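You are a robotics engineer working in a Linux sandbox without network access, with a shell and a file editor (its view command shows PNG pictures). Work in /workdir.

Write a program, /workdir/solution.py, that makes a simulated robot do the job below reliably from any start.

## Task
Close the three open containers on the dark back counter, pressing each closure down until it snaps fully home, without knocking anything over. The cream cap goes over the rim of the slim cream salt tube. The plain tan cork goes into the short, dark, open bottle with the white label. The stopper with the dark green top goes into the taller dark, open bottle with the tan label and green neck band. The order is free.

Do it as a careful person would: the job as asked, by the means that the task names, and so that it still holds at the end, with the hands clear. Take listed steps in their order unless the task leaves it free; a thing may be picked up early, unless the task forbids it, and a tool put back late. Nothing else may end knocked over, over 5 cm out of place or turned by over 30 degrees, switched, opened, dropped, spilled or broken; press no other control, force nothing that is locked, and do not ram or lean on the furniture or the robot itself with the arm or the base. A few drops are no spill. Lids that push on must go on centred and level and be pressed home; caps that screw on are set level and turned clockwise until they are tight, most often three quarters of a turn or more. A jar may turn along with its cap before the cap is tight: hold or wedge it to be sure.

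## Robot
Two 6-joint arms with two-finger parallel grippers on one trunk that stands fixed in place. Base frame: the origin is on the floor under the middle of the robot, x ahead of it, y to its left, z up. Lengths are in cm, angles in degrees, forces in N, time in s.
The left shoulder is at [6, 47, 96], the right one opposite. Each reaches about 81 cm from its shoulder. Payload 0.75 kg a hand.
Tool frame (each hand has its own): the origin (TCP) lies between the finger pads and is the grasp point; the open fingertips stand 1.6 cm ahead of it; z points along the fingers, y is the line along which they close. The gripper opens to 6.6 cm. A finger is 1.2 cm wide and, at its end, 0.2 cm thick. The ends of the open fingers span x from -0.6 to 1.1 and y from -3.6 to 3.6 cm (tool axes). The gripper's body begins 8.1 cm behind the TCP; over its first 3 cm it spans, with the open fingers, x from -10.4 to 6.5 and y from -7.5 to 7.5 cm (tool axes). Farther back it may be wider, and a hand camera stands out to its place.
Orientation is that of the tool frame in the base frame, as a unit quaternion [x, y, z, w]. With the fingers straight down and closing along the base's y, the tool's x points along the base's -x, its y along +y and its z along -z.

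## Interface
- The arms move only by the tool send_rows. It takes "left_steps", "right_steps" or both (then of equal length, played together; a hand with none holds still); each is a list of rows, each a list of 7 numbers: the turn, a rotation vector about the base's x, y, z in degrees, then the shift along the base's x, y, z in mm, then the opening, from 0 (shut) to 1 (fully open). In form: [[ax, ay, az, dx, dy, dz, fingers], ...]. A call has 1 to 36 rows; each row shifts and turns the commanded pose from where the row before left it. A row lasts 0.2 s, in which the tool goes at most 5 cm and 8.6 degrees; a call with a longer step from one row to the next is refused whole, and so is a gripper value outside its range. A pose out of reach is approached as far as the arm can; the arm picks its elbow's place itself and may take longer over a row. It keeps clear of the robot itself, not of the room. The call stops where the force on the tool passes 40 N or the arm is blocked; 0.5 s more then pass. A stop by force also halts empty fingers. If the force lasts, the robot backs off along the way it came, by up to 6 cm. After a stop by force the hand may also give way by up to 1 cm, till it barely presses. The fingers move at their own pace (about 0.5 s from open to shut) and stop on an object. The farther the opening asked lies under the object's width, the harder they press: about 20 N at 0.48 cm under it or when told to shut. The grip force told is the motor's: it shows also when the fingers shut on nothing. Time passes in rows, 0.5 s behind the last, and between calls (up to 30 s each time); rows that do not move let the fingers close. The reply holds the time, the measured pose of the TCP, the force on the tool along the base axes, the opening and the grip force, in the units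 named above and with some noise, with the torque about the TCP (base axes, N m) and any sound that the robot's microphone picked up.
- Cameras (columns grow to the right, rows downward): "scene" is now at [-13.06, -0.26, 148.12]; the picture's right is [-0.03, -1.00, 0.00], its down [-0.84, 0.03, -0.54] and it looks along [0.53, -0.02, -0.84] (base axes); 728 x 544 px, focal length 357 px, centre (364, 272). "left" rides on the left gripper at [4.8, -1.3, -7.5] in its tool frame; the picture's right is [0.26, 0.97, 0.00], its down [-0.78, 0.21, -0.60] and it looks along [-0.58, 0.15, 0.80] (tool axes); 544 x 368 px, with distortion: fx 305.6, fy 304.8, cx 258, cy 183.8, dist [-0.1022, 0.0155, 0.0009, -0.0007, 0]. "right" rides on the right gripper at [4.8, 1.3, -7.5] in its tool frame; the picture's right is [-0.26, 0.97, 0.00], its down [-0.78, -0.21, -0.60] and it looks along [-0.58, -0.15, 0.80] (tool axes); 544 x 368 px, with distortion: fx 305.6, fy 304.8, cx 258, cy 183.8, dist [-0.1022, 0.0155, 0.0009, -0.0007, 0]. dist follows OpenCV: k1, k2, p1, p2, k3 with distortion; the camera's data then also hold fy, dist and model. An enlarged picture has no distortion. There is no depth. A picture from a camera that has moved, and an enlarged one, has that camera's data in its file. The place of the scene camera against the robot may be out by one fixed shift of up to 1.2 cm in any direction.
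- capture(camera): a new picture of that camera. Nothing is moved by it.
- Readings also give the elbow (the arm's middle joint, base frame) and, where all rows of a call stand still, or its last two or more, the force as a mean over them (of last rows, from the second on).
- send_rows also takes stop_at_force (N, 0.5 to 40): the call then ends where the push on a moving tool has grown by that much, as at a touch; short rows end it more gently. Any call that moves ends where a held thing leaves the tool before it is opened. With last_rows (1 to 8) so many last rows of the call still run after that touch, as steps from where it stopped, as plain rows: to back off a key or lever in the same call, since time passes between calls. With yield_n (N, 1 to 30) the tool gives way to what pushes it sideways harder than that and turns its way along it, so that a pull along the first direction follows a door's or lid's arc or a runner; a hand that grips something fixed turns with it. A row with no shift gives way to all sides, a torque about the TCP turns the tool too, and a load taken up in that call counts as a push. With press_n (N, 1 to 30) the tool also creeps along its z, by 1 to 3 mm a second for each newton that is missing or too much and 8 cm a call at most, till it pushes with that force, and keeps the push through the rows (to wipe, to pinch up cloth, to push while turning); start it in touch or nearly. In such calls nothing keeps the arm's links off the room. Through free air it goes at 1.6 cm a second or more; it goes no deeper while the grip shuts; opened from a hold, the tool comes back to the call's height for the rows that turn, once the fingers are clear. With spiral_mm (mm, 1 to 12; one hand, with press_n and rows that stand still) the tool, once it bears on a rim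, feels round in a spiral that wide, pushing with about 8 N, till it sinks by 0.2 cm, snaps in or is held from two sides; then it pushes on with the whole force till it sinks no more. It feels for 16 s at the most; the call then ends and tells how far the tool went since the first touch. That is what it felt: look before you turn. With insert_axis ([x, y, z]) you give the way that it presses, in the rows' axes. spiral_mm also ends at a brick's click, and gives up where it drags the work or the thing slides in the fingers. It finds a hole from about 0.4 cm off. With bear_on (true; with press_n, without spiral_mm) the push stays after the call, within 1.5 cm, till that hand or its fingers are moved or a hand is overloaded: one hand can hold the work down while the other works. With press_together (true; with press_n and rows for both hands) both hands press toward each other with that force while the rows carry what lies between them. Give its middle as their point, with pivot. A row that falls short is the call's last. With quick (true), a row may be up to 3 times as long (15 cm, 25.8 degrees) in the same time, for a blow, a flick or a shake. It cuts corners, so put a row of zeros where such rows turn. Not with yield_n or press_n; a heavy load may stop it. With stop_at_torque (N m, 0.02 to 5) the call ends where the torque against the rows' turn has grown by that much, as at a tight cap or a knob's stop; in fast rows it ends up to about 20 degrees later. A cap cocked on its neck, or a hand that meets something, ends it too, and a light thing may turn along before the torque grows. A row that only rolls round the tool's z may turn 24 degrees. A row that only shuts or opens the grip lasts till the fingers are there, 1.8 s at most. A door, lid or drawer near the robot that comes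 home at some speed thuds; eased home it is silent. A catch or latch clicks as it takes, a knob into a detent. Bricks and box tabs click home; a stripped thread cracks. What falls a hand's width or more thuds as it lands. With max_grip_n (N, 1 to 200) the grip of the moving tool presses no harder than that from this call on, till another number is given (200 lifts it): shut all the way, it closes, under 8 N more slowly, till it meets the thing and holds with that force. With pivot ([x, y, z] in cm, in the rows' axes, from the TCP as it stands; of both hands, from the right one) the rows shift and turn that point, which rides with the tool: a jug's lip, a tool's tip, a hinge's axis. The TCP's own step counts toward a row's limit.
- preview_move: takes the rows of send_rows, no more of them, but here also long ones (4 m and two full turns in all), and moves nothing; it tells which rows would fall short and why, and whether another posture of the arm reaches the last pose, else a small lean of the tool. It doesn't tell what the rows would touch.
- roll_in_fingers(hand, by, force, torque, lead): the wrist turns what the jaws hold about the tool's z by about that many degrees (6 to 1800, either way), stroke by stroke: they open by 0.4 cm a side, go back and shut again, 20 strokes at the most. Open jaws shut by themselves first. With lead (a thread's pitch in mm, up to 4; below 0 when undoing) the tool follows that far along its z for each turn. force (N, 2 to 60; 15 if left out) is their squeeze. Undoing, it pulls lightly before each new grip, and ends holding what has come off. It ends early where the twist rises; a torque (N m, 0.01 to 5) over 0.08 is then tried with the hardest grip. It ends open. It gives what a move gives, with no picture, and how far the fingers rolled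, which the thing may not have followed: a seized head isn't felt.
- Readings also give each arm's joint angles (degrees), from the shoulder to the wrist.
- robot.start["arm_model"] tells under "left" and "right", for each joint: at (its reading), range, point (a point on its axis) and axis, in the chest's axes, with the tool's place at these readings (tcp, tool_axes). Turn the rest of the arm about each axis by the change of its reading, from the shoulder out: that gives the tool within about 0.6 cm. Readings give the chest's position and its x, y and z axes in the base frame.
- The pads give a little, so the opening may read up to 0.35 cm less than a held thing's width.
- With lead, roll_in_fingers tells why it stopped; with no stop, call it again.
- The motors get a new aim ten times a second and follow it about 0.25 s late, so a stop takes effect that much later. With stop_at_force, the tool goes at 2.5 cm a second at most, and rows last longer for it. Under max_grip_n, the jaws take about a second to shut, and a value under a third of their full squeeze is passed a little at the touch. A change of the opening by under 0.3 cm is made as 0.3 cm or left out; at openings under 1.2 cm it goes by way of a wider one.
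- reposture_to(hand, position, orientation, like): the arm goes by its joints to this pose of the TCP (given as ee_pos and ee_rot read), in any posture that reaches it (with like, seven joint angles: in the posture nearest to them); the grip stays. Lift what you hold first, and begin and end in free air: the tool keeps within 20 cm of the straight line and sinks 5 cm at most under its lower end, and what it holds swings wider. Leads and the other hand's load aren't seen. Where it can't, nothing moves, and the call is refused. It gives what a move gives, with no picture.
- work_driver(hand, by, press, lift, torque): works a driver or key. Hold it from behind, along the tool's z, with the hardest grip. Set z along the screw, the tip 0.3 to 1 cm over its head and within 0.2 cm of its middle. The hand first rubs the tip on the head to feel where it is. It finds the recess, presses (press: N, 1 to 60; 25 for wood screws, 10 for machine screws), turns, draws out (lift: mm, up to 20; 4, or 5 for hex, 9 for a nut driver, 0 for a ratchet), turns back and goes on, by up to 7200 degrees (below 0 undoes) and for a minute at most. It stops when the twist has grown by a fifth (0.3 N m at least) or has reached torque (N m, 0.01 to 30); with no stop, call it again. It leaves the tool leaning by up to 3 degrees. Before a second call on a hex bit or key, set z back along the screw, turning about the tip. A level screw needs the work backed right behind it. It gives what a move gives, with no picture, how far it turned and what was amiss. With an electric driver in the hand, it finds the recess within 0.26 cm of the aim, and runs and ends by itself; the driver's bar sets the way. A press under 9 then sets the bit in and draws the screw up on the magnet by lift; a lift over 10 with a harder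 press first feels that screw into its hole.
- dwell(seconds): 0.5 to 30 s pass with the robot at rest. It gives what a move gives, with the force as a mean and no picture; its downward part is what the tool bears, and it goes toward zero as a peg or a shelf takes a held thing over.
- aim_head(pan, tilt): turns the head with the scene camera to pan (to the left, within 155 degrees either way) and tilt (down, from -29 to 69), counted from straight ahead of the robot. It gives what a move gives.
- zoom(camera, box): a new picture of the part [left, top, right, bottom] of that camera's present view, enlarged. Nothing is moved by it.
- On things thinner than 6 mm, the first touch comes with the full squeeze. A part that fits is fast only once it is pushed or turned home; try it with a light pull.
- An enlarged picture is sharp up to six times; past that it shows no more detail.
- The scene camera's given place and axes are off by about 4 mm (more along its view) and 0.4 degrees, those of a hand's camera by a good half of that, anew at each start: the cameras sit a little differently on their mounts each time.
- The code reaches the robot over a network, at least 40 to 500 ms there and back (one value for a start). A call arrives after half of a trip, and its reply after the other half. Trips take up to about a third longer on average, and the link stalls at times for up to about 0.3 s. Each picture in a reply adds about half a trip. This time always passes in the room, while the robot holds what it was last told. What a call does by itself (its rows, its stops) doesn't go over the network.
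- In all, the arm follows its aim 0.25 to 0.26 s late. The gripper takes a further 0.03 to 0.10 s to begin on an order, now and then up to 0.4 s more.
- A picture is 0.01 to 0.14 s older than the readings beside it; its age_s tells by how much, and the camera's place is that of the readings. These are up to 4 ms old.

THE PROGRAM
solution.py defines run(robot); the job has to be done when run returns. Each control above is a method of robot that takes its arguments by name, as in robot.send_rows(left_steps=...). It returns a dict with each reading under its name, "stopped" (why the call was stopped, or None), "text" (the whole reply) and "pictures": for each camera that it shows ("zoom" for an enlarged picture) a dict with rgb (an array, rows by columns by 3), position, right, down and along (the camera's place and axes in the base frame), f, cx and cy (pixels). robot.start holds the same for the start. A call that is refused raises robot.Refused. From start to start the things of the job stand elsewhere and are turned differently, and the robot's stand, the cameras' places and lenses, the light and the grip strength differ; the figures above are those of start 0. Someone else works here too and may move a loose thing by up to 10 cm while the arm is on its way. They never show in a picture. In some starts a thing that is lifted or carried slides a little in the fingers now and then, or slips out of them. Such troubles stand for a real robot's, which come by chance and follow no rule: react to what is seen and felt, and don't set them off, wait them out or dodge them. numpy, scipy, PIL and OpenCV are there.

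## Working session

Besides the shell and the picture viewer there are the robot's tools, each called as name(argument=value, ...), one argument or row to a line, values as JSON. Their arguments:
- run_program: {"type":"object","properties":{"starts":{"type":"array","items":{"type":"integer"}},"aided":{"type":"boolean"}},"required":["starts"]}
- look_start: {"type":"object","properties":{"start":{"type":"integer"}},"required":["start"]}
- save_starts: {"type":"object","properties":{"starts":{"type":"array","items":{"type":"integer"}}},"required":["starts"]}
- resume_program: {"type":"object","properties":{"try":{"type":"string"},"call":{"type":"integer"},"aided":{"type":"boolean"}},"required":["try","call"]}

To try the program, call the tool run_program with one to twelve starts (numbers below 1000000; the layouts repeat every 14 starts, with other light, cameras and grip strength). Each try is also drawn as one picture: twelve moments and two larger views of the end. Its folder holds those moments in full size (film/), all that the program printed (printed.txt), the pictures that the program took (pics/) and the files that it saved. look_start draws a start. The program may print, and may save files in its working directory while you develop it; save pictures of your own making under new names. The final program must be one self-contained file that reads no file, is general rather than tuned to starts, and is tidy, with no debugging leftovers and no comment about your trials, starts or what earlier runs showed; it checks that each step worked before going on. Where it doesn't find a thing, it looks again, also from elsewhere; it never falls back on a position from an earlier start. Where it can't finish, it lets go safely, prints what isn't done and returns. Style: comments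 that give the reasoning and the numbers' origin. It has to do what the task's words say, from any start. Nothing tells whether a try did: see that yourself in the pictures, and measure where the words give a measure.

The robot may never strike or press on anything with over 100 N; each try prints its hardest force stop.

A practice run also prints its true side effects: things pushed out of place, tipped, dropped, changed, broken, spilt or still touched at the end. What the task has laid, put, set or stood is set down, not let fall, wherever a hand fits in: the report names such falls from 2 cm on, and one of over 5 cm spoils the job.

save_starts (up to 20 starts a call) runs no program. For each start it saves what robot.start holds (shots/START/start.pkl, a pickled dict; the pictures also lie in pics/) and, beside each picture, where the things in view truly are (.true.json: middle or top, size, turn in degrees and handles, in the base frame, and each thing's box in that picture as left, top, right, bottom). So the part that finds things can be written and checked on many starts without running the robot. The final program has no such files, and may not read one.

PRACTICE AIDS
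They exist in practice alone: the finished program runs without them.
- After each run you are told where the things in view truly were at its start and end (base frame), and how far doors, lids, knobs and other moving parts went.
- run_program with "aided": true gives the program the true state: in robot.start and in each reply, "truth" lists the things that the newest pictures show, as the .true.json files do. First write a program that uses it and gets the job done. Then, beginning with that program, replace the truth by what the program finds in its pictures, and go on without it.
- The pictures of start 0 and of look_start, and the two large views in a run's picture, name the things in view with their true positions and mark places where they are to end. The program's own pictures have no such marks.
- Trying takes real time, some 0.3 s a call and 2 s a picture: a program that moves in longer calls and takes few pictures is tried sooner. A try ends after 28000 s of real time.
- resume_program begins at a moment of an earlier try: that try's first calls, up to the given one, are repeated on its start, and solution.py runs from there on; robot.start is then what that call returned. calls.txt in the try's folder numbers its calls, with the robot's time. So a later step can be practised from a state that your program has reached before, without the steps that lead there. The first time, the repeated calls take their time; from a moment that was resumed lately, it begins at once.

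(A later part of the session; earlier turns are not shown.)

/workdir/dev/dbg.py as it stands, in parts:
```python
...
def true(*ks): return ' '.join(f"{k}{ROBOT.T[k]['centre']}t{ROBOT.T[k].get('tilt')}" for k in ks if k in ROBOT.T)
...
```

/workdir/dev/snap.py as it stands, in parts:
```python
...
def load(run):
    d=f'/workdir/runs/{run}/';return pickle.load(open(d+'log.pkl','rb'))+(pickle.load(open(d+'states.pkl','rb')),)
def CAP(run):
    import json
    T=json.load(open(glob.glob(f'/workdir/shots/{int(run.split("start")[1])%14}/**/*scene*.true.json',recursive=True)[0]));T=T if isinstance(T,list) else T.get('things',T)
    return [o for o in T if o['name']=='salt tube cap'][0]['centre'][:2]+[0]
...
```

```bash
cd /workdir/dev; cat p3_arm.py p5_plan.py
```

```text
# ------------------------------------------------------------------- robot

class Setback(Exception):
    """A step did not work, so the job has to be looked at afresh."""


class Link:
    """The robot's controls, with refusals as setbacks and an ear for a snap in any reply."""

    def __init__(self, robot):
        self.robot, self.start = robot, robot.start
        self.snapped = False

    def call(self, control, **arguments):
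        try:
            reply = getattr(self.robot, control)(**arguments)
        except self.robot.Refused as refusal:
            raise Setback(f"{control} was refused: {refusal}") from None
        self.snapped |= "snap" in reply["text"]
        return reply


def camera_pose(picture):
    axes = np.c_[picture["right"], picture["down"], picture["along"]]
    return Pose(picture["position"], Rotation.from_matrix(axes).as_matrix())


def tool_axes(yaw, tilt):
    """Fingers that close level and lean by tilt from straight down toward the bearing yaw."""
    return about_up(yaw) @ turned([0, -np.radians(tilt), 0]) @ np.diag([-1.0, 1.0, -1.0])


class Camera:
    """What the head and the hands share: a camera at self.mount on a rig at self.pose."""

    def __init__(self, link, name):
        self.link, self.name = link, name
        self.lens = link.start["pictures"][name]
        self.counter_colour = None

    def look(self, point, radius):
        """An enlarged view that holds a ball of that radius (cm) about the point."""
        x = (self.pose @ self.mount).local(point)
        flat = x[:2] / max(x[2], 1.0)
        k1, k2 = self.lens.get("dist", (0, 0))[:2]
        r2 = min(flat @ flat, 1.5)
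        size = np.array(self.lens["rgb"].shape[1::-1], float)
        centre = flat * (1 + k1 * r2 + k2 * r2 * r2) * self.lens["f"]
        centre += self.lens["cx"], self.lens["cy"]
        share = 2 * radius * self.lens["f"] / max(x[2], 1.0) / size[1]
        half = size / 2 * np.clip(share, 1 / 6, 1)  # no more detail past six times
        centre = np.clip(centre, half, size - half)
        box = np.r_[centre - half, centre + half].tolist()
        reply = self.link.call("zoom", camera=self.name, box=box)
        return View(reply["pictures"]["zoom"], self, self.mount)

    def overview(self):
        """A view of the whole work area. Most of its middle is bare, so the median colour
        there, in the first such view, is the counter's."""
        view = self.look(MIDDLE + 4 * UP, 38)
        if self.counter_colour is None:
            uv = view.project(MIDDLE + lattice(range(-8, 8), range(-15, 15), [0])[:, :, 0])
            self.counter_colour = np.median(
                sample(opponent(np.log(view.rgb)), uv, cv2.BORDER_REPLICATE), (0, 1))
        return view


class Head(Camera):
    def __init__(self, link):
        super().__init__(link, "scene")
        self.mount = Pose([0, 0, 0])
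        link.call("aim_head", pan=0, tilt=50)  # at the middle of the work area
        self.pose = camera_pose(link.call("capture", camera=self.name)["pictures"][self.name])


class Posture:
    """The elbow-up, wrist-down posture of an arm for a tool pose, in closed form."""

    UPPER, FORE, HAND = 30.59, 30.0, 19.97  # link lengths, from the joints in arm_model

    def __init__(self, shoulder, tool):
        wrist = tool.p - self.HAND * tool.z
        span = wrist - shoulder
        reach = norm(span)
        side = unit(np.cross(UP, span))
        cosine = (self.UPPER ** 2 + reach ** 2 - self.FORE ** 2) / (2 * self.UPPER * reach)
        upper = turned(-side * np.arccos(np.clip(cosine, -1, 1))) @ unit(span)
        elbow = shoulder + self.UPPER * upper
        fore = unit(wrist - elbow)
        hinge = unit(np.cross(fore, tool.z))
        self.tool, self.reach = tool, reach
        # The joints: waist, shoulder, elbow, forearm roll, wrist pitch, wrist spin.
        self.axes = np.array([UP, side, side, fore, hinge, tool.z])
        self.points = np.array([shoulder, shoulder, elbow, wrist, wrist, wrist])

    def levers(self, point):
        """How a point that rides with the hand moves for a radian of each joint."""
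        return np.cross(self.axes, point - self.points)

    @property
    def spin(self):
        """The last joint's angle in degrees; its stops are at 175 either way."""
        return np.degrees(np.arctan2(*self.axes[4] @ self.tool.R[:, :2]))

    def strain(self):
        """0 when at ease, 1 just short of a stretched arm, a straight wrist or a joint's stop."""
        _, _, side, fore, hinge, z = self.axes
        roll, pitch = angle(side, hinge), angle(fore, z)
        return max(ramp(self.reach, 52, 59), ramp(roll, 30, 140), ramp(abs(self.spin), 110, 165),
                   ramp(pitch, 35, 14), ramp(pitch, 105, 122))

    def distance(self, x):
        """From the two long links, taken as rods 9 cm thick."""
        shoulder, elbow, wrist = self.points[1:4]
        return np.minimum(rod_distance(x, shoulder, elbow), rod_distance(x, elbow, wrist)) - 4.5


class Arm(Gripper, Camera):
    """One arm. Its motors read the tool at self.read; the cameras put it at self.pose."""

    OPEN = 6.6
    FRICTION = 15.0  # about the most that the joints add to the force reading
    STILL = (np.zeros(3), np.zeros(3))
    SHOULDER = np.eye(6)[1]
    # How far each joint gives under load (radians per N cm), from its lag against its torque.
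    GIVE = np.radians([0, 1 / 320, 1 / 600, 1 / 600, 1 / 600, 0])

    def __init__(self, link, name):
        Camera.__init__(self, link, name)
        self.side = 1 if name == "left" else -1
        self.shoulder = np.add(link.start["arm_model"][name]["point"][1],
                               link.start["chest position"])
        self.shift_error, self.wrist_error = np.zeros(3), np.zeros(3)
        self.opening = 1.0
        self.drag = self.FRICTION  # the upward force that is read while the hand sinks freely
        self.held = self.grip = None  # the thing in the fingers and its pose in the tool frame
        self.take(link.start)
        self.command = self.read
        self.mount = self.read.inv() @ camera_pose(self.lens)

    def take(self, reply):
        """Take in a reply's readings."""
        self.read = Pose(reply[self.name + "_ee_pos"],
                         Rotation.from_quat(reply[self.name + "_ee_rot"]).as_matrix())
        self.gap = reply[self.name + "_finger_gap"]
        self.force = np.array(reply[self.name + "_wrist_force"])
        self.posture = Posture(self.shoulder, self.read)
        self.pose = self.read.moved(self.shift_error, self.wrist_error @ self.posture.axes[3:])
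        self.carry()

    def carry(self):
        if self.held:
            self.held.pose = self.pose @ self.grip

    def learn(self):
        """Keep what a fit found. The turn is put down to the three wrist joints, so that it
        carries over to other postures."""
        self.shift_error, turn = self.read.way_to(self.pose)
        self.wrist_error = np.linalg.solve(self.posture.axes[3:].T, turn)
        if self.held:
            self.grip = self.pose.inv() @ self.held.pose

    def find_fingers(self, view):
        """Correct the camera's mount, which may be 1 cm off, by where it shows the fingers."""
        shifts = cube(1.0, 0.07)
        shift = shifts[scan(Sight(view, self), shifts, 0.06).argmax()]
        fingers = Gripper(self.pose.moved(shift), self.gap)
        sight = Sight(view, fingers)
        refine([sight], {fingers: slack(0.1, 0.2)}, 0.1)
        dbg(1, 'fingers', self.name, self.pose.local(fingers.pose.p), '%.2f' % sight.support())  #D
        if sight.support() > 0.7:
            self.mount = view.mount = fingers.pose.inv() @ view.pose

    def reading_for(self, pose):
        """What is read when the tool truly has this pose."""
        read = pose
        for _ in range(2):
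            axes = Posture(self.shoulder, read).axes[3:]
            read = pose.moved(-self.shift_error, -self.wrist_error @ axes)
        return read

    def distance(self, x):
        return np.minimum(super().distance(x), self.posture.distance(x))

    def send(self, steps):
        """Play (shift in cm, turn in radians) steps, one a row."""
        rows = [np.r_[np.degrees(turn), 10 * shift, self.opening].tolist() for shift, turn in steps]
        reply = self.link.call("send_rows", **{self.name + "_steps": rows})
        self.take(reply)
        for step in steps:
            self.command = self.command.moved(*step)
        trouble = reply["stopped"]
        if "short by" in reply["text"] or norm(self.command.p - self.read.p) > 7:
            trouble = trouble or "the arm fell short"
        if trouble:
            self.command = self.read
        if self.held and self.gap < 1.2:  # no closure is that thin anywhere
            trouble, self.held = f"the {self.held.name} slipped out of the fingers", None
        if trouble:
            raise Setback(trouble)

    def set_gap(self, gap):
        self.opening = gap / self.OPEN
        self.send([self.STILL] * 2)

    def move(self, shift, turn, speed):
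        """At up to speed cm and 6 degrees a row."""
        count = int(max(norm(shift) / speed, np.degrees(norm(turn)) / 6)) + 1
        steps = [(shift / count, turn / count)] * count + [self.STILL]
        self.drag = self.FRICTION
        for first in range(0, len(steps), 36):
            self.send(steps[first:first + 36])

    def go(self, pose, speed=2.0):
        """Straight to a true pose. Friction and weight leave the hand up to 2 cm short of it."""
        self.move(*self.command.way_to(self.reading_for(pose)), speed)

    def go_on(self, pose):
        """Farther in the direction of the last move, so that the command keeps its lead."""
        self.move(*self.pose.way_to(pose), 0.5)

    def turn_joints(self, change):
        posture = Posture(self.shoulder, self.command)
        step = change @ posture.levers(self.command.p) / 2, change @ posture.axes / 2
        self.send([step, step, self.STILL])

    def dip(self, point, drop, turns=0):
        """Lower a point of the tool frame by the shoulder, adding these turns of the joints.

        Straight moves wobble, as each joint sticks and slips in its turn. So only the shoulder
        lowers the hand, while friction keeps the other joints nearly as they were aimed.
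        """
        lever = self.posture.levers(self.pose.world(point))[1]
        self.turn_joints(turns - self.SHOULDER * drop / lever[2])

    def above(self, pose, height):
        """The pose from which the shoulder alone brings the tool that far down into this one."""
        posture = Posture(self.shoulder, pose)
        lever = posture.levers(pose.p)[1]
        return pose.moved(height * lever / lever[2], height * posture.axes[1] / lever[2])

    def steering(self, spot, goal):
        """How far a spot of the hand would miss the goal on its arc about the shoulder, and
        the turns that mend it. They go to the waist and the wrist, whose dead bands of about
        0.3 degrees are the smallest."""
        levers = self.posture.levers(spot)
        landing = np.eye(3)[:, :2] - np.outer(UP, levers[1, :2] / levers[1, 2])
        miss = (goal - spot) @ landing
        use = np.array([1, 0, 0, 0.5, 1, 0])
        turns = use * (miss @ np.linalg.pinv(use[:, None] * levers @ landing))
        turns *= max(1, 0.08 / max(norm(miss), 0.01))  # the arm ignores steps under 0.8 mm
        return norm(miss), turns / max(1, norm(turns) / np.radians(2))

    def lower(self, point, goal, near, hover):
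        """Bring a point of the tool frame down toward the goal, till it is under hover cm above
        it and aimed at it within near cm. Gives False if it meets something on the way."""
        for _ in range(50):
            spot, force = self.pose.world(point), self.force[2]
            height = spot[2] - goal[2]
            miss, turns = self.steering(spot, goal)
            dbg(2, 'lower miss%.2f' % miss, spot - goal, self.force)  #D
            if force > self.drag + 8:  # twice the reading's scatter
                dbg(0, 'BLOCKED %.1f' % height)  #D
                self.drag = min(self.drag + 3, self.FRICTION)  # in case it was friction after all
                return False
            if height < 0.06 or (height < hover and miss < near):
                break
            on_course = height > hover + 3 * max(0, miss - 0.15)
            drop = np.clip(0.4 * (height - hover), 0.15, 0.6) * on_course
            self.dip(point, drop, turns * (miss > near / 2))
            if self.pose.world(point)[2] < spot[2] - 0.1:
                self.drag = np.clip(max(force, self.force[2]), 3, self.FRICTION)
        return True

    def drop_in(self, point, goal):
        """From a hover, go down in one quick step, which leaves the hand least time to stray.
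        Tells whether the point sank past the goal; if not, it is raised clear again."""
        def height():
            return self.pose.world(point)[2] - goal[2]

        for _ in range(6):
            if not self.lower(point, goal, 0.04, 0.35):
                break
            self.dip(point, 0.6 + max(0, min(height(), 0.35)))  # on a rim, 0.6 cm gives about 5 N
            if -0.3 < height() < 0.12:
                self.dip(point, 0.3)
            dbg(2, 'drop', self.pose.world(point) - goal, self.force)  #D
            if height() < 0.12:  # or else the step only took up the shoulder's dead band
                break
        if height() < -0.3:
            return True
        clear = max(height(), 0) + 0.3
        self.dip(point, -1.8)
        for _ in range(12):
            if height() < clear:
                self.dip(point, -0.4)
        self.dip(point, 1.0)  # half of the dead band
        return False

    def press(self, point, travel):
        """Push a point of the tool frame straight down, 3 N harder at each step, until a
        snap is heard, it has gone travel cm or the force nears the arm's limit. Then ease off."""
        start = self.pose.world(point)
        lead = self.read.way_to(self.command)
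        for _ in range(24):
            spot = self.pose.world(point)
            if self.link.snapped or start[2] - spot[2] > travel or self.force[2] > 34:
                break
            # A container tilts along with the least sideways drift, so that is steered out.
            drift, turns = self.steering(spot, np.r_[start[:2], spot[2]])
            push = -3 * self.posture.levers(spot)[:, 2] * self.GIVE
            self.turn_joints(push * (drift < 0.25) + turns * (drift > 0.05))
            dbg(2, 'press', self.pose.world(point) - start, self.force, self.gap, self.link.snapped)  #D
        drift = (self.pose.world(point) - start) * [1, 1, 0]
        shift, turn = self.command.way_to(self.read.moved(*lead).moved(-drift))
        self.send([(shift / 4, turn / 4)] * 4)
        dbg(2, 'eased', self.pose.world(point) - start, self.force)  #D
# ---------------------------------------------------------------- planning

BARRED = 100.0  # the cost of a pose that cannot be taken
STAND_OFF = 6.0  # routes end this far above their goal; the hand may sag by 2 cm of it
HIGH = 104.0  # a TCP this high carries a closure over every bottle
BEARINGS = range(-180, 180, 12)
# The hand leans at most this far either way, with 2.5 cm between its body and the counter.
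LEAN_BACK, LEAN_FORTH = -34, 44
# How far under its top a closure is pinched: as low as leaves the fingers clear of the
# bottle's rim or of the counter, so that it can slide a little and still be held.
PINCH = {"cork": 0.8, "stopper": 0.9, "cap": 0.95}
PUSHER = np.array([0.7, 0, 1.6])  # the lowest corner of the shut fingertips on a leaning hand


def grasp_pose(closure, axes):
    """The fingers' ends reach just past the point that they pinch."""
    point = closure.at_height(closure.shape.height - PINCH[closure.name])
    return Pose(point + 0.25 * axes[:, 2] - axes @ Gripper.TIP, axes)


def push_pose(closure, axes):
    return Pose(closure.top - axes @ PUSHER, axes)


def upright_pose(grip, axes, foot):
    """The tool pose, near these axes, that stands the held closure upright on the point foot."""
    axes = turned(swing(axes @ grip.z, UP)) @ axes
    return Pose(foot - axes @ grip.p, axes)


def stand_off(pose):
    """Back along the fingers, which keeps the goal in the hand camera's picture."""
    return pose.moved(STAND_OFF * pose.z / min(pose.z[2], -0.5))


def righting(grip):
    """The least lean at which a closure in this grip can be put down, and the hand's tilt."""
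    return min((angle(tool_axes(0, tilt) @ grip.z, UP), tilt)
               for tilt in range(LEAN_BACK, LEAN_FORTH + 1, 3))


def wide_gap(closure):
    return 2 * closure.shape.radius + 2.4


def cheapest(options):
    return min(options, key=lambda option: option[0], default=(BARRED, None))


class Planner:
    """Weighs poses and routes of one arm, at work on the named closure, against the scene as
    it was last seen. The methods named best_ give a cost and a tool pose."""

    def __init__(self, scene, arm, name=None):
        self.scene, self.arm = scene, arm
        self.other, = (a for a in scene.arms if a is not arm)
        self.closure, self.container = scene.things.get(name), scene.things.get(PAIRS.get(name))
        self.others = [t for t in scene.things.values() if t not in (self.closure, arm.held)]
        self.solid = np.vstack([t.skin() for t in self.others] + [scene.fixtures])
        self.gap = wide_gap(self.closure) if self.closure else arm.gap

    def posture(self, pose):
        return Posture(self.arm.shoulder, pose)

    def risk(self, pose, room=3.0):
        """Grows as the arm is strained, or has less than that much room (cm) about it."""
        posture, corners = self.posture(pose), pose.world(Gripper.CORNERS)
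        strain = posture.strain()
        if strain >= 1:
            return BARRED
        free = min(Gripper(pose, self.gap).distance(self.solid).min(),
                   posture.distance(self.solid).min(), self.other.distance(corners).min() - 2,
                   corners[1:, 2].min() - COUNTER_Z)
        if self.arm.held and room > 3:
            free = min(free, norm(self.solid - pose.world(self.arm.grip.p)).min() - 1.5)
        # The clutter's hull is a generous guess, so it bars only a pose that is deep in it.
        # Handles stand out of it by 3 cm.
        crowding = ramp(self.scene.clutter.query(corners, distance_upper_bound=8)[0], 8, 0) ** 2
        return (strain ** 2 + 6 * ramp(free, room, 0.5) ** 2 + 4 * crowding.max() ** 2
                + 5 * crowding.mean() + BARRED * (free < 0.5 or crowding.mean() > 0.5))

    def blindness(self, pose, thing, point):
        """The shares of a ring round the point that the hand's and the head's camera miss."""
        angles = np.radians(range(0, 360, 45))
        ring = point + 1.5 * np.c_[np.cos(angles), np.sin(angles), 0 * angles]
        others = [t for t in self.others if t is not thing and t.distance(ring).min() < 15]
        hand = [Gripper(pose, 2 * self.closure.shape.radius), self.posture(pose)]
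        shares = []
        for eye, bodies in ((pose @ self.arm.mount).p, others), (self.scene.head.pose.p, hand + others):
            seen = ring
            for body in bodies:
                seen = seen[in_sight(seen, eye, body.distance, 0.2)]
            shares.append(1 - len(seen) / len(ring))
        return shares

    def stand_cost(self, pose):
        """Glare, shade and friction depend on the bearing, so one that has failed is shunned."""
        again = sum(ramp(np.degrees(norm(pose.way_to(m)[1])), 50, 15)
                    for m in self.scene.mishaps if norm(m.p - pose.p) < 10)
        return max(self.risk(pose), self.risk(stand_off(pose))) + again

    def pick_cost(self, pose):
        cost = self.stand_cost(pose)
        if cost < BARRED:
            cost += 2 * self.blindness(pose, self.closure, self.closure.middle)[0]
        return cost + self.turning(self.arm.pose, pose)

    def place_cost(self, pose):
        cost, mouth = self.stand_cost(pose), self.container.top
        if cost < BARRED:
            hand, head = self.blindness(pose, self.container, mouth)
            # Two views from alike directions tell little about the distance along them.
            rays = unit([(pose @ self.arm.mount).p, self.scene.head.pose.p] - mouth)
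            cost += 2 * hand ** 2 + 2 * head ** 2 + 0.7 * ramp(angle(*rays), 45, 10)
        return cost

    def turning(self, start, end):
        return abs(self.posture(start).spin - self.posture(end).spin) / 300

    def best_pick(self):
        """A standing closure stays upright, so it has to be placed at the tilt at which it is
        taken, but at any bearing. About 20 degrees shows the hand's camera most of the mouth."""
        options = []
        for tilt in (10, 20, 30, 40) if self.closure.lean < 20 else ():
            picks = [grasp_pose(self.closure, tool_axes(yaw, tilt)) for yaw in BEARINGS]
            places = [pose.moved(self.container.top - self.closure.pose.p) for pose in picks]
            costs, spins = np.transpose([(self.place_cost(p), self.posture(p).spin) for p in places])
            for pose in picks:
                then = min(costs + abs(spins - self.posture(pose).spin) / 300)
                options.append((self.pick_cost(pose) + then + ((tilt - 22) / 25) ** 2, pose))
        return cheapest(options)

    def best_recovery(self):
        """For a closure that has fallen over or lies badly: the grasp across its axis that
        lets it be put down most nearly upright."""
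        axis, options = self.closure.pose.z, []
        along = np.degrees(np.arctan2(axis[1], axis[0]))
        for yaw in BEARINGS if abs(axis[2]) > 0.7 else (along, along + 180):
            for tilt in np.linspace(LEAN_BACK, LEAN_FORTH, 9):
                pose = grasp_pose(self.closure, tool_axes(yaw, tilt))
                lean = righting(pose.inv() @ self.closure.pose)[0]
                options.append((self.pick_cost(pose) + lean / 8, pose))
        return cheapest(options)

    def best_rest(self):
        """For putting the held closure down on the counter, with room to take it again."""
        grip, options = self.arm.grip, []
        tilt = righting(grip)[1]
        for spot, yaw in itertools.product(self.scene.spots.values(), BEARINGS):
            pose = Pose([0, 0, 0], tool_axes(yaw, tilt))
            there = Thing(self.closure.name, pose @ grip)
            pose.p = spot - np.r_[there.middle[:2], there.skin()[:, 2].min()]
            options.append((self.stand_cost(pose) + self.turning(self.arm.pose, pose)
                            + 5 * ramp(norm(self.solid - spot).min(), 9, 2) ** 2, pose))
        return cheapest(options)

    def best_place(self):
        """For putting the held closure on its container."""
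        grip, mouth = self.arm.grip, self.container.top
        axes = tool_axes(0, righting(grip)[1])
        poses = [upright_pose(grip, about_up(yaw) @ axes, mouth) for yaw in BEARINGS]
        return cheapest((self.place_cost(p) + self.turning(self.arm.pose, p), p) for p in poses)

    def best_push(self):
        """For pressing on a closure with the fingertips, as steeply as may be."""
        poses = [push_pose(self.closure, tool_axes(yaw, tilt))
                 for tilt in (8, 20, 35) for yaw in BEARINGS]
        return cheapest((self.pick_cost(p) + 3 * (1 + p.z[2]), p) for p in poses)

    def leg_cost(self, start, end):
        """The mean risk, taken every 3 cm, times the length in metres."""
        shift, turn = start.way_to(end)
        length = norm(shift) + 10 * norm(turn)  # the hand's corners lie 10 cm off its axis
        count = int(length / 3) + 1
        total = 0.0
        for share in (np.arange(count) + 1) / count:
            total += 0.2 + self.risk(start.moved(share * shift, share * turn), 5)
            if total > BARRED:
                return BARRED * min(length, 1)
        return total / count * length / 100

    def crossing(self, a, b):
        """The poses from a to b; the long way round if the short one meets the wrist's stop."""
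        short = a.toward(b, 0.5)
        long = short.moved(0, np.pi * UP)
        spin = (self.posture(a).spin + self.posture(b).spin) / 2
        if abs(self.posture(short).spin - spin) < abs(self.posture(long).spin - spin):
            return [a, b]
        return [a, long, b]

    def route(self, goal, floor=0):
        """The cost and the poses of the best way up, across (above floor if possible) and
        down. Far out, the arm reaches high only if it also draws back."""
        start, ends = self.arm.pose, []
        for end in (start, goal):
            back = unit((self.arm.shoulder - end.p) * [1, 1, 0])
            tops = [end.moved(rise * UP) for rise in range(5, 31, 5)]
            tops += [end.moved(rise * (UP + 0.4 * back)) for rise in range(10, 31, 5)]
            ends.append([(self.leg_cost(end, top) + 0.03 * max(0, floor - top.p[2]), top)
                         for top in [end] + [top for top in tops if top.p[2] < HIGH + 8]])
        best = np.inf, None
        for (up, a), (down, b) in sorted(itertools.product(*ends), key=lambda e: e[0][0] + e[1][0]):
            if up + down < best[0]:
                poses = self.crossing(a, b)
                cost = up + down + sum(self.leg_cost(*leg) for leg in itertools.pairwise(poses))
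                best = cheapest([best, (cost, [start, *poses, goal])])
        dbg(1, 'route %.1f' % (100 * best[0]), *[p.p.round(0) for p in best[1]])  #D
        return best
```

```bash
cd /workdir/dev; cat p6_task.py; cat dbg.py snap.py u7.py u8.py
```

```text
# ----------------------------------------------------------------- the job

class Job:
    def __init__(self, robot):
        self.link = Link(robot)
        self.scene = Scene(self.link)
        self.things = self.scene.things
        self.snapped = set()
        ROBOT.scene = self.scene  #D

    def attempt(self, step, *arguments):
        """Take a step, and tell whether it worked."""
        try:
            step(*arguments)
        except Setback as setback:
            print(f"Setback: {setback}")
            dbg(0, 'SETBACK', setback)  #D
            self.scene.mishaps += [arm.pose for arm in self.scene.arms]
            return False
        return True

    def still_open(self):
        """A closure rests 1 mm short of home till it snaps, so the sound counts as well."""
        return [name for name in PAIRS
                if name not in self.snapped or self.scene.depth(name) < HOME - 0.3]

    # Looking round

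    @staticmethod
    def park_pose(arm):
        """Higher than the bottles, out of the head's view, and facing the work."""
        return Pose([22, 28 * arm.side, HIGH + 2], tool_axes(-50 * arm.side, 10))

    def begin(self):
        scene = self.scene
        for arm in scene.arms:
            arm.go(self.park_pose(arm))
        views = [camera.overview() for camera in scene.cameras]
        for name in SHAPES:
            scene.find(name, views[:1], standing)
        scene.calibrate(views)
        scene.find_cooler()
        scene.map_clutter(views[0])
        if scene.missing():
            self.survey()

    def survey(self):
        """Draw both hands back and see where everything is."""
        scene = self.scene
        for arm in scene.arms:
            self.park(arm)
        views = [camera.overview() for camera in scene.cameras]
        scene.update(views)
        scene.map_clutter(views[0])
        for arm in scene.arms:
            self.attempt(self.search, arm)
            self.park(arm)

    def search(self, arm):
        """Look for what is missing from over the counter, behind what hides it from the head:
        across it, toward its back, and out to this arm's side."""
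        for x, y, yaw in (38, 14, -90), (30, 8, 0), (34, 2, 90):
            planner = Planner(self.scene, arm)
            pose = Pose([x, y * arm.side, HIGH], tool_axes(yaw * arm.side, 0))
            if self.scene.missing() and planner.risk(pose) < 1.5:
                dbg(0, 'SEARCH', arm.name, self.scene.missing())  #D
                self.travel(planner, pose)
                views = [arm.overview()]
                for name in self.scene.missing():
                    self.scene.find(name, views)

    # Getting about

    def travel(self, planner, goal):
        """Go to the goal, looking round every 12 cm or 45 degrees. Stops and gives False if
        something has been moved."""
        cost, poses = planner.route(goal)
        if cost >= BARRED:
            raise Setback(f"the {planner.arm.name} hand has no clear way")
        for start, end in itertools.pairwise(poses):
            shift, turn = start.way_to(end)
            count = int(np.ceil(max(norm(shift) / 12, np.degrees(norm(turn)) / 45) - 0.01))
            for k in range(count):
                planner.arm.go(start.toward(end, (k + 1) / count))
                if not self.scene.watch(planner.arm):
                    return False
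        return True

    def approach(self, arm, name, best):
        """Stand off from the pose that the Planner method best picks, and give that pose."""
        for _ in range(5):
            planner = Planner(self.scene, arm, name)
            cost, goal = best(planner)
            dbg(0, best.__name__[5:].upper(), name, arm.name, '%.2f' % cost, goal and yt(goal.R))  #D
            if cost >= BARRED:
                raise Setback(f"the {arm.name} hand has no room to work on the {name}")
            if self.travel(planner, stand_off(goal)):
                return goal
        raise Setback("things keep being moved")

    def rise(self, arm):
        """Go straight up, clear of whatever the fingers are at."""
        if not arm.held and arm.opening == 0 and arm.gap > 0.5:
            arm.set_gap(min(arm.gap + 2, arm.OPEN))
        tip = arm.pose.world(Gripper.TIP)
        free = [t.distance(tip) for t in self.things.values() if t is not arm.held]
        if min(free + [tip[2] - COUNTER_Z]) < 5:
            arm.move(STAND_OFF * UP, np.zeros(3), 1.0)

    def park(self, arm):
        """The way is not watched, so it goes high over anything that may have been moved."""
        if norm(arm.pose.p - self.park_pose(arm).p) > 4:
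            self.rise(arm)
            for pose in Planner(self.scene, arm).route(self.park_pose(arm), HIGH)[1][1:]:
                arm.go(pose)
            if not arm.held:
                arm.set_gap(arm.OPEN)

    # Taking a closure up and putting it down

    def sight_closure(self, arm, closure):
        view = arm.look(closure.middle, 5)
        seen = self.scene.align(arm, view, 1.0, slack(0.4, 0.5))
        if closure not in seen:
            raise Setback(f"the {closure.name} is not under the hand")
        self.scene.fit(view, closure, 0.3, play(closure))
        dbg(1, 'pick look', closure.middle, closure.pose.z, true(closure.name)); shot('pick', view, self.scene.sights(view))  #D

    def pick(self, arm, name, best):
        axes = self.approach(arm, name, best).R
        closure = self.things[name]

        def aim():
            return grasp_pose(closure, axes).world(Gripper.TIP)

        arm.set_gap(wide_gap(closure))
        self.sight_closure(arm, closure)
        arm.go(arm.above(grasp_pose(closure, axes), 2.5), 1.0)
        self.sight_closure(arm, closure)
        for hover in (1.4, 0.12, 0.12, 0.12):
            free = arm.lower(Gripper.TIP, aim(), 0.15, hover)
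            self.sight_closure(arm, closure)
            miss = norm(arm.pose.world(Gripper.TIP) - aim())
            if miss < 0.3 or not free:
                break
        dbg(1, 'pick miss', arm.pose.world(Gripper.TIP) - aim())  #D
        if miss > 0.55:  # half a finger's width
            raise Setback(f"the fingers did not get round the {name}")
        arm.set_gap(0)
        dbg(1, 'gap', arm.gap)  #D
        if abs(arm.gap + 0.15 - 2 * closure.shape.radius) > 0.35:  # the pads give up to 0.35 cm
            self.let_go(arm, closure)
            raise Setback(f"the fingers missed the {name}")
        arm.held = closure
        arm.learn()
        arm.grip.p[1] = 0  # the jaws centre it
        self.rise(arm)
        self.sight_grip(arm)

    def sight_grip(self, arm):
        """See how the closure sits in the fingers, where it may have slid."""
        closure = arm.held
        view = arm.look(closure.middle, 3.5)
        self.scene.fit(view, closure, 1.2, slack(0.3, 4))
        support = self.scene.sight(view, closure).support()
        dbg(1, 'held %.2f' % support, arm.grip.p, arm.grip.z, arm.pose.local(closure.pose.p), closure.pose.z @ arm.pose.R, '%.1f' % closure.lean, true(closure.name)); shot('held', view, [self.scene.sight(view, closure)])  #D
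        arm.learn()
        if support < 0.6:
            raise Setback(f"the {closure.name} sits badly in the fingers")

    def let_go(self, arm, closure):
        """On the counter, a closure may then settle any way up, so it has to be found anew."""
        arm.held = None
        if self.scene.depth(closure.name) < STARTED:
            del self.things[closure.name]
        arm.set_gap(wide_gap(closure))

    def put_down(self, arm):
        """Lower the held closure till the counter bears it; the aim is 1 cm under it."""
        closure = arm.held
        goal = self.approach(arm, closure.name, Planner.best_rest)
        arm.go(arm.above(goal, 2.5), 1.0)
        low = arm.pose.local(min(closure.skin(), key=lambda point: point[2]))
        arm.lower(low, goal.world(low) - UP, 1.0, 0.0)
        self.let_go(arm, closure)

    # Closing a container

    def fit_mouth(self, arm, container, near, far, reach):
        """Fit the held closure against its container in a view of the hand and one of the
        head. Tells whether both bear the result out."""
        scene, closure = self.scene, arm.held
        scene.fit(near, closure, reach, slack(0.2, 2))
        scene.fit(far, container, reach, play(container))
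        arm.learn()
        for span in reach, 0.25:
            # The glass has outlines within its outline, so from the hand alone it fits at more
            # than one distance. Hence all shifts of the hand are tried on both views together.
            shifts = cube(span, 0.08)
            scores = -0.03 * norm(shifts / span) ** 2
            for view, thing, sign in (near, container, -1), (far, closure, 1):
                sight = scene.sight(view, thing)
                if len(sight.points):
                    scores += scan(sight, sign * shifts, 0.06) * ramp(len(sight.points), 5, 50)
            arm.pose = arm.pose.moved(shifts[scores.argmax()])
            arm.carry()
            sights = [scene.sight(v, t) for v in (near, far) for t in (container, closure)]
            refine(sights, {arm: slack(0.2, 0.7), closure: slack(0.2, 2),
                            container: slack([0.1, 0.1, 0], 0)}, 0.12)
            arm.learn()
        self.last = sights  #D
        dbg(1, 'mouth', *['%.2f/%d' % (s.support(), len(s.points)) for s in sights], 'st', closure.pose.p - container.top, 'lean%.1f' % closure.lean, 'grip', arm.grip.p, 'err', arm.shift_error); shot('mh', near, sights); shot('ms', far, sights)  #D
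        # A closure shows over 0.8 of its outline; the faint glass, over 0.55.
        return (sights[0].support() > 0.45 and sights[1].support() > 0.7
                and (sights[3].support() > 0.7 or len(sights[3].points) < 25))

    def sight_mouth(self, arm, container, reach):
        middle = (container.top + arm.held.middle) / 2
        radius = 2.7 + norm(container.top - middle)
        views = arm.look(middle, radius), self.scene.head.look(middle, radius + 1)
        if not any(self.fit_mouth(arm, container, *views, r) for r in (reach, 1.2)):
            raise Setback(f"the {arm.held.name} is not clearly seen over its container")

    def enter(self, arm):
        """Get the held closure started on its container. The fit has 0.5 mm of play and the
        hand strays by as much, so it may land on the rim. Sliding it from there would tip the
        container along, so it is lifted and aimed again."""
        name = arm.held.name
        axes = self.approach(arm, name, Planner.best_place).R
        container = self.things[PAIRS[name]]
        self.sight_grip(arm)
        self.sight_mouth(arm, container, 1.2)
        arm.go(arm.above(upright_pose(arm.grip, axes, container.top), 2.8), 1.0)
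        self.sight_mouth(arm, container, 0.8)
        arm.go_on(arm.above(upright_pose(arm.grip, axes, container.top), 1.5))
        arm.lower(arm.grip.p, container.top, 0.15, 0.8)
        for _ in range(5):
            self.sight_mouth(arm, container, 0.5)
            if arm.held.lean > 6:  # it has turned in the fingers, and would jam
                break
            if self.scene.depth(name) > STARTED or arm.drop_in(arm.grip.p, container.top):
                self.sight_mouth(arm, container, 0.5)
                off = norm((arm.held.pose.p - container.top)[:2])
                if self.scene.depth(name) > STARTED and off < 0.3:
                    dbg(0, 'IN', name)  #D
                    return
                break
            dbg(0, 'RIM', name)  #D
        raise Setback(f"the {name} would not go on")

    def put_on(self, arm, name):
        self.pick(arm, name, Planner.best_pick)
        closure = arm.held
        for _ in range(4):
            if self.attempt(self.enter, arm) or self.link.snapped:
                self.attempt(arm.press, arm.grip.p, HOME - self.scene.depth(name) + 0.5)
                dbg(0, 'PRESSED', name, self.link.snapped, '%.2f' % self.scene.depth(name))  #D
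                self.let_go(arm, closure)
            if not arm.held:
                return
            self.rise(arm)

    def recover(self, arm, name):
        """Stand a fallen closure up; one on its head gets as far as its side."""
        self.pick(arm, name, Planner.best_recovery)
        self.put_down(arm)

    def push(self, arm, name):
        """Press a closure home with the shut fingertips: a tight one slides in a grip."""
        axes = self.approach(arm, name, Planner.best_push).R
        closure = self.things[name]
        self.sight_closure(arm, closure)
        arm.go(arm.above(push_pose(closure, axes), 2.8), 1.0)
        self.sight_closure(arm, closure)
        arm.lower(PUSHER, closure.top, 0.15, 1.0)
        self.sight_closure(arm, closure)
        arm.set_gap(0)
        arm.lower(PUSHER, closure.top, 0.1, 0.3)
        if norm((arm.pose.world(PUSHER) - closure.top)[:2]) > 0.5:
            raise Setback(f"the fingers are not over the {name}")
        arm.press(PUSHER, HOME - self.scene.depth(name) + 1.2)
        dbg(0, 'PRESSED', name, self.link.snapped, '%.2f' % (self.things[PAIRS[name]].top[2] + closure.shape.height - arm.pose.world(PUSHER)[2]))  #D

    def advance(self, name):
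        """Take the next step with this closure, by the hand that is better placed for it."""
        if name not in self.things or PAIRS[name] not in self.things:
            raise Setback(f"the {name} or its container is not in sight")
        ways = [(Planner.best_pick, self.put_on), (Planner.best_recovery, self.recover)]
        if self.scene.depth(name) > STARTED:
            ways = [(Planner.best_push, self.push)]
        for best, step in ways:
            cost, arm = cheapest((best(Planner(self.scene, arm, name))[0], arm)
                                 for arm in self.scene.arms if not arm.held)
            if cost < BARRED:
                return step(arm, name)
        raise Setback(f"neither hand can get at the {name}")

    def tidy(self):
        """Leave both hands empty and drawn back, and the scene freshly seen."""
        for _ in range(4):
            for arm in self.scene.arms:
                if arm.held and self.attempt(self.rise, arm):
                    self.attempt(self.put_down, arm)
            if self.attempt(self.survey) and not any(arm.held for arm in self.scene.arms):
                return

    def work(self):
        """Each closure gets 8 rounds; a fall on its head uses three, and a push one more."""
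        rounds = dict.fromkeys(PAIRS, 8)
        if not self.attempt(self.begin):
            self.attempt(self.begin)
        while names := [name for name in self.still_open() if rounds[name] > 0]:
            name = max(names, key=rounds.get)
            rounds[name] -= 1 if name in self.things else 3
            self.link.snapped = False
            self.attempt(self.advance, name)
            if self.link.snapped:
                self.snapped.add(name)
            self.tidy()


def run(robot):
    job = Job(robot)
    job.work()
    for name in job.still_open():
        print(f"Not done: the {name} is not snapped home on its container.")
    if not job.still_open():
        print("All three closures have snapped home.")
import pickle,time
LOG=open('dbg.txt','w');ROBOT=None
def dbg(level,*a):
    print(' '*level+'[%d]'%(ROBOT.n if ROBOT else 0),*a,file=LOG,flush=True)

np.set_printoptions(precision=2,suppress=True,linewidth=200)
class Rec:
    def __init__(s,robot):
        s._r=robot;s.start=robot.start;s.Refused=robot.Refused;s.log=[];s.T=tru(robot.start);s.n=0;s.scene=None;s.states=[]
    def __getattr__(s,n):
        if n.startswith('__'): raise AttributeError(n)
        def f(**kw):
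            s.n+=1
            if n=='zoom': s.states.append(state(s.scene,s.n))
            r=getattr(s._r,n)(**kw);s.log.append((n,kw,r));s.T.update(tru(r))
            ex=[l for l in r['text'].split('\n') if not l.startswith(('t:','left_','right_','chest','head pan','left joints','right joints'))]
            if ex and n not in('zoom','capture'): dbg(0,'#',n,ex)
            return r
        return f
    def save(s): pickle.dump((s.start,s.log),open('log.pkl','wb'));pickle.dump(s.states,open('states.pkl','wb'))
def tkey(o):
    n=o['name']
    if n=='salt tube': return 'tube'
    if n=='salt tube cap': return 'cap'
    if n=='gin bottle' and 'size' in o:
        h=max(o['size'])
        return 'short' if h<18 else ('tall' if h<22 else None)
    if n=='gin bottle stopper': return 'cork' if min(o['size'])<2.6 else 'stopper'
def tru(r): return {tkey(o):o for o in r.get('truth',[]) if tkey(o)}
def draw(view,sights,scale=1):
    im=(255*((view.rgb[:,:,::-1]-8)/255.)**.7).astype(np.uint8)
    im=cv2.resize(im,None,fx=scale,fy=scale,interpolation=cv2.INTER_CUBIC)
    for s in sights:
        if s.view is view and len(s.points):
            for u,v in (s.outline()[1]+.5)*scale-.5: cv2.circle(im,(int(u*16),int(v*16)),10,(0,255,0),-1,cv2.LINE_AA,4)
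    return im
def true(*ks): return ' '.join(f"{k}{ROBOT.T[k]['centre']}t{ROBOT.T[k].get('tilt')}" for k in ks if k in ROBOT.T)
def shot(tag,v,ss): cv2.imwrite(f'd{ROBOT.n:03d}_{tag}.jpg',draw(v,ss))
def yt(R): z=R[:,2];return '%d/%d'%(round(np.degrees(np.arctan2(z[1],z[0]))),round(np.degrees(np.arccos(-z[2]))))
def run(robot):
    global ROBOT
    ROBOT=robot=Rec(robot)
    try: run2(robot)
    finally: robot.save()

def state(sc,n):
    import sys
    f=sys._getframe();st=[];loc={}
    while f:
        st.append(f.f_code.co_name)
        for k in('arm','closure','container'):
            if k not in loc and hasattr(f.f_locals.get(k),'name'): loc[k]=f.f_locals[k].name
        f=f.f_back
    P=lambda p:p and (p.p.copy(),p.R.copy())
    return dict(n=n,stack=st[3:14],loc=loc,head=(P(sc.head.pose),sc.head.counter_colour),clutter=np.int8(sc.clutter.data),things={k:P(t.pose) for k,t in sc.things.items()},
      arms=[dict(poses={k:P(getattr(a,k)) for k in('pose','read','command','mount','grip')},held=a.held and a.held.name,**{k:np.copy(getattr(a,k)) if getattr(a,k) is not None else None for k in('gap','shift_error','wrist_error','counter_colour')}) for a in sc.arms])
# states.pkl per run: scene state before each zoom; restore() rebuilds it under the present code
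import sys,pickle,os,glob,numpy as np,functools
sys.path.insert(0,'/workdir/dev')
STATE='''
def state(sc,n):
    import sys
    f=sys._getframe();st=[];loc={}
    while f:
        st.append(f.f_code.co_name)
        for k in('arm','closure','container'):
            if k not in loc and hasattr(f.f_locals.get(k),'name'): loc[k]=f.f_locals[k].name
        f=f.f_back
    P=lambda p:p and (p.p.copy(),p.R.copy())
    return dict(n=n,stack=st[2:10],loc=loc,head=(P(sc.head.pose),sc.head.counter_colour),clutter=np.int8(sc.clutter.data),things={k:P(t.pose) for k,t in sc.things.items()},
      arms=[dict(poses={k:P(getattr(a,k)) for k in('pose','read','command','mount','grip')},held=a.held and a.held.name,**{k:np.copy(getattr(a,k)) if getattr(a,k) is not None else None for k in('gap','shift_error','wrist_error','counter_colour')}) for a in sc.arms])
'''
def make(run):
    from replay import replay
    out=[]
    def hook(G):
        exec(STATE,G);S=[];i0=G['Scene'].__init__;l0=G['Camera'].look
        def init(s,r): i0(s,r);S.append(s)
        def look(s,*a): out.append(G['state'](S[0],G['ROBOT'].n+1));return l0(s,*a)
        G['Scene'].__init__=init;G['Camera'].look=look
    replay(run,hook);pickle.dump(out,open(f'/workdir/runs/{run}/states.pkl','wb'))
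@functools.lru_cache(1)
def load(run):
    d=f'/workdir/runs/{run}/';return pickle.load(open(d+'log.pkl','rb'))+(pickle.load(open(d+'states.pkl','rb')),)
def CAP(run):
    import json
    T=json.load(open(glob.glob(f'/workdir/shots/{int(run.split("start")[1])%14}/**/*scene*.true.json',recursive=True)[0]));T=T if isinstance(T,list) else T.get('things',T)
    return [o for o in T if o['name']=='salt tube cap'][0]['centre'][:2]+[0]
def code(verbose=False):
    os.makedirs('/tmp/rp',exist_ok=True);os.chdir('/tmp/rp');G={}
    exec(compile(open('/workdir/solution.py').read(),'/workdir/solution.py','exec'),G)
    G['true']=lambda *a:'';G['dbg']=(lambda l,*a:print(*a)) if verbose else (lambda *a:0);G['shots']=[];G['ROBOT']=lambda:0
    def shot(tag,v,ss):
        if verbose: f=f'/tmp/rp/s{len(G["shots"]):02d}_{tag}.jpg';G['cv2'].imwrite(f,G['draw'](v,ss));G['shots'].append(f)
    G['shot']=shot;G['cv2'].setNumThreads(1);return G
def restore(G,run,n):
    start,log,states=load(run);s=[x for x in states if x['n']==n][0];P=lambda p:p and G['Pose'](*p)
    class R:
        Refused=ValueError;i=0
        def __getattr__(r,k):
            def f(**kw): r.i+=1;assert log[r.i-1][0]==k and log[r.i-1][1].get('camera')==kw.get('camera'),(k,r.i);return log[r.i-1][2]
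            return f
    r=R();r.start=start;job=G['Job'](r);r.i=n-1;sc=job.scene;job.r=r;job.s=s
    sc.head.pose,sc.head.counter_colour=P(s['head'][0]),s['head'][1];sc.clutter=G['KDTree'](s['clutter'])
    sc.things.update({k:G['Thing'](k,P(p)) for k,p in s['things'].items()})
    sc.spots={k:sc.things[k].pose.p for k in G['PAIRS'] if k in sc.things and sc.things[k].pose.p[2]<75}
    job.cap=np.array(CAP(run));sc.fixtures=G['Cooler'](G['Pose'](job.cap+[11,-29,0])).skin()
    for a,d in zip(sc.arms,s['arms']):
        for k,v in d.items(): setattr(a,k,np.copy(v) if isinstance(v,np.ndarray) else v)
        for k,v in d['poses'].items(): setattr(a,k,P(v))
        a.gap=float(a.gap);a.held=d['held'] and sc.things[d['held']];a.posture=G['Posture'](a.shoulder,a.read)
    job.arm=s['loc'].get('arm') and sc.arms[s['loc']['arm']=='right']
    job.truth=lambda:functools.reduce(lambda a,b:{**a,**b},[G['tru'](x) for x in [start]+[l[2] for l in log[:r.i]]])
    return job
if __name__=='__main__':

    list(map(make,[d.split('/')[-1] for a in sys.argv[1:] for d in glob.glob(f'/workdir/runs/{a}*')]))
from snap import *
G=code();L=[];G['dbg']=lambda l,*a:L.append(a)
for run in [d.split('/')[-1] for d in glob.glob('/workdir/runs/018*')]+['s_start%d'%i for i in range(20)]:
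    if run[0]=='s': st=pickle.load(open(f'/workdir/shots/{run[7:]}/start.pkl','rb'));p=st['pictures']['scene']
    else: st,log,_=load(run);p=log[1][2]['pictures']['scene']
    class R:
        start=st;Refused=ValueError
        def __getattr__(s,k): return lambda **kw:dict(text='',pictures=dict(scene=p,zoom=p))
    j=G['Job'](R());j.scene.head.counter_colour=np.zeros(3);j.scene.find_cooler();print(run.replace('_start',':'),(L[-1][1]-CAP(run))[:2].round(1),L[-1][2],end=' | ')
from snap import *
import cv2
X=float(sys.argv[1]);ims=[]
for i in (2,10,0,9):
    p=pickle.load(open(f'/workdir/shots/{i}/start.pkl','rb'))['pictures']['scene'];c=np.array(CAP(f'_start{i}'));print(c,end='')
    z,y=np.meshgrid(np.arange(126,68,-.125),np.arange(-22,-72,-.125),indexing='ij');w=np.dstack([0*y+X,y,z])+c-p['position']
    d=w@p['along'];im=cv2.remap(p['rgb'][:,:,::-1].copy(),np.float32(w@p['right']/d*p['f']+p['cx']),np.float32(w@p['down']/d*p['f']+p['cy']),cv2.INTER_CUBIC)
    im=np.uint8(np.clip(330*(im/255.)**.55,0,255))
    for t in range(70,126,5): cv2.putText(im,str(t),(0,(126-t)*8+4),0,.35,(0,255,255))
    for t in range(25,72,5):
        cv2.putText(im,str(t),((t-22)*8-7,460),0,.35,(0,255,255))
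        for s in range(70,126,5): im[(126-s)*8,(t-22)*8]=(0,255,255)
    ims.append(im)
cv2.imwrite('/workdir/dev/m.png',np.hstack(ims))
```

```bash
cd /workdir/dev; cat > u9.py <<'E'
from snap import *
import cv2
ims=[]
for run in ['018_start2','018_start3','018_start10','018_start4']:
    st,log,_=load(run);p=log[1][2]['pictures']['scene'];print(run,CAP(run),p['position'])
    im=p['rgb'][:,:,::-1];ims.append(np.uint8(np.clip(290*(im/255.)**.6,0,255)))
cv2.imwrite('/workdir/dev/m.png',np.vstack([np.hstack(ims[:2]),np.hstack(ims[2:])]))
E
python3 u9.py; python3 - <<'E'
import json,glob
T=json.load(open(glob.glob('/workdir/shots/3/**/*scene*.true.json',recursive=True)[0]))
T=T if isinstance(T,list) else T.get('things',T)
for o in T: print(o)
E
```

```text
018_start2 [33.0, 8.0, 0] [-1.2140e+01  1.0000e-02  1.4921e+02]
018_start3 [38.0, -2.0, 0] [-1.2140e+01  1.0000e-02  1.4921e+02]
018_start10 [33.0, -2.0, 0] [-1.2150e+01 -1.0000e-02  1.4921e+02]
018_start4 [38.0, 3.0, 0] [-12.14   0.   149.2 ]
{'name': 'salt tube', 'centre': [43.1, -2.8, 78.4], 'size': [2.4, 2.4, 8.8], 'yaw': -124.0, 'tilt': 0, 'foot_top_z': [74.0, 82.8], 'box': [369, 317, 378, 344]}
{'name': 'gin bottle', 'centre': [32.1, 15.5, 82.1], 'size': [6.8, 6.8, 16.2], 'yaw': 134.0, 'tilt': 0, 'foot_top_z': [74.0, 90.2], 'box': [282, 335, 316, 389]}
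{'name': 'gin bottle', 'centre': [40.6, -27.5, 84.5], 'size': [6.2, 6.2, 21.0], 'yaw': 83.0, 'tilt': 0, 'foot_top_z': [74.0, 95.0], 'box': [451, 292, 486, 357]}
{'name': 'syrup bottle cap', 'centre': [51.0, -24.0, 94.6], 'size': [3.1, 3.1, 1.9], 'yaw': -98.0, 'tilt': 0, 'foot_top_z': [93.6, 95.5]}
{'name': 'syrup bottle', 'centre': [51.0, -24.0, 84.6], 'size': [7.2, 7.2, 21.2], 'yaw': -98.0, 'tilt': 0, 'foot_top_z': [74.0, 95.2], 'box': [431, 273, 465, 327]}
{'name': 'gin bottle stopper', 'centre': [36.0, 6.0, 75.5], 'size': [2.4, 2.4, 3.0], 'yaw': -90.0, 'tilt': 0, 'foot_top_z': [74.0, 77.0], 'box': [336, 353, 345, 366]}
{'name': 'gin bottle stopper', 'centre': [37.0, -10.0, 75.5], 'size': [2.9, 2.9, 3.0], 'yaw': -90.0, 'tilt': 0, 'foot_top_z': [74.0, 77.0], 'box': [395, 349, 407, 362]}
{'name': 'wine cooler door', 'centre': [50.8, -50.1, 97.5], 'handles': [[46.2, -33.2, 99.2]], 'moves': 'turns', 'axis': [0.0, 0.0, 1.0], 'pivot': [50.0, -69.6, 0.0], 'now': 0.0, 'shut_open': [0.0, 88.0], 'box': [469, 172, 710, 320]}
{'name': 'salt tube cap', 'centre': [38.0, -2.0, 75.0], 'size': [2.9, 2.9, 2.0], 'yaw': -90.0, 'tilt': 0, 'foot_top_z': [74.0, 76.0], 'box': [365, 348, 376, 361]}
{'name': 'vermouth bottle', 'centre': [58.5, -40.6, 92.7], 'size': [6.7, 6.7, 28.1], 'yaw': -97.0, 'tilt': 0, 'foot_top_z': [78.7, 106.8], 'box': [492, 252, 523, 297]}
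{'name': 'tall ribbed glass', 'centre': [52.0, 17.6, 80.2], 'size': [7.6, 7.2, 12.5], 'yaw': -46.0, 'tilt': 180, 'foot_top_z': [74.0, 86.5], 'box': [288, 282, 317, 326]}
{'name': 'ribbed glass', 'centre': [52.0, 26.0, 78.4], 'size': [7.6, 7.2, 8.8], 'yaw': -57.0, 'tilt': 180, 'foot_top_z': [74.0, 82.8], 'box': [259, 288, 290, 327]}
{'name': 'amaro bottle cap', 'centre': [75.0, -18.4, 102.9], 'size': [3.4, 3.4, 1.9], 'yaw': -108.0, 'tilt': 0, 'foot_top_z': [102.0, 103.9], 'box': [419, 186, 431, 198]}
{'name': 'ball scoop', 'centre': [63.4, -46.4, 122.3], 'size': [14.8, 6.3, 4.0], 'yaw': -145.0, 'tilt': 180, 'foot_top_z': [120.2, 124.3], 'box': [533, 132, 599, 162]}
{'name': 'white aperitif bottle cap', 'centre': [59.0, -55.8, 106.7], 'size': [3.1, 3.1, 1.9], 'yaw': -106.0, 'tilt': 0, 'foot_top_z': [105.7, 107.6], 'box': [579, 204, 593, 212]}
{'name': 'ribbed glass', 'centre': [60.5, 8.1, 78.4], 'size': [7.6, 7.2, 8.8], 'yaw': 9.0, 'tilt': 180, 'foot_top_z': [74.0, 82.8], 'box': [324, 272, 343, 304]}
```

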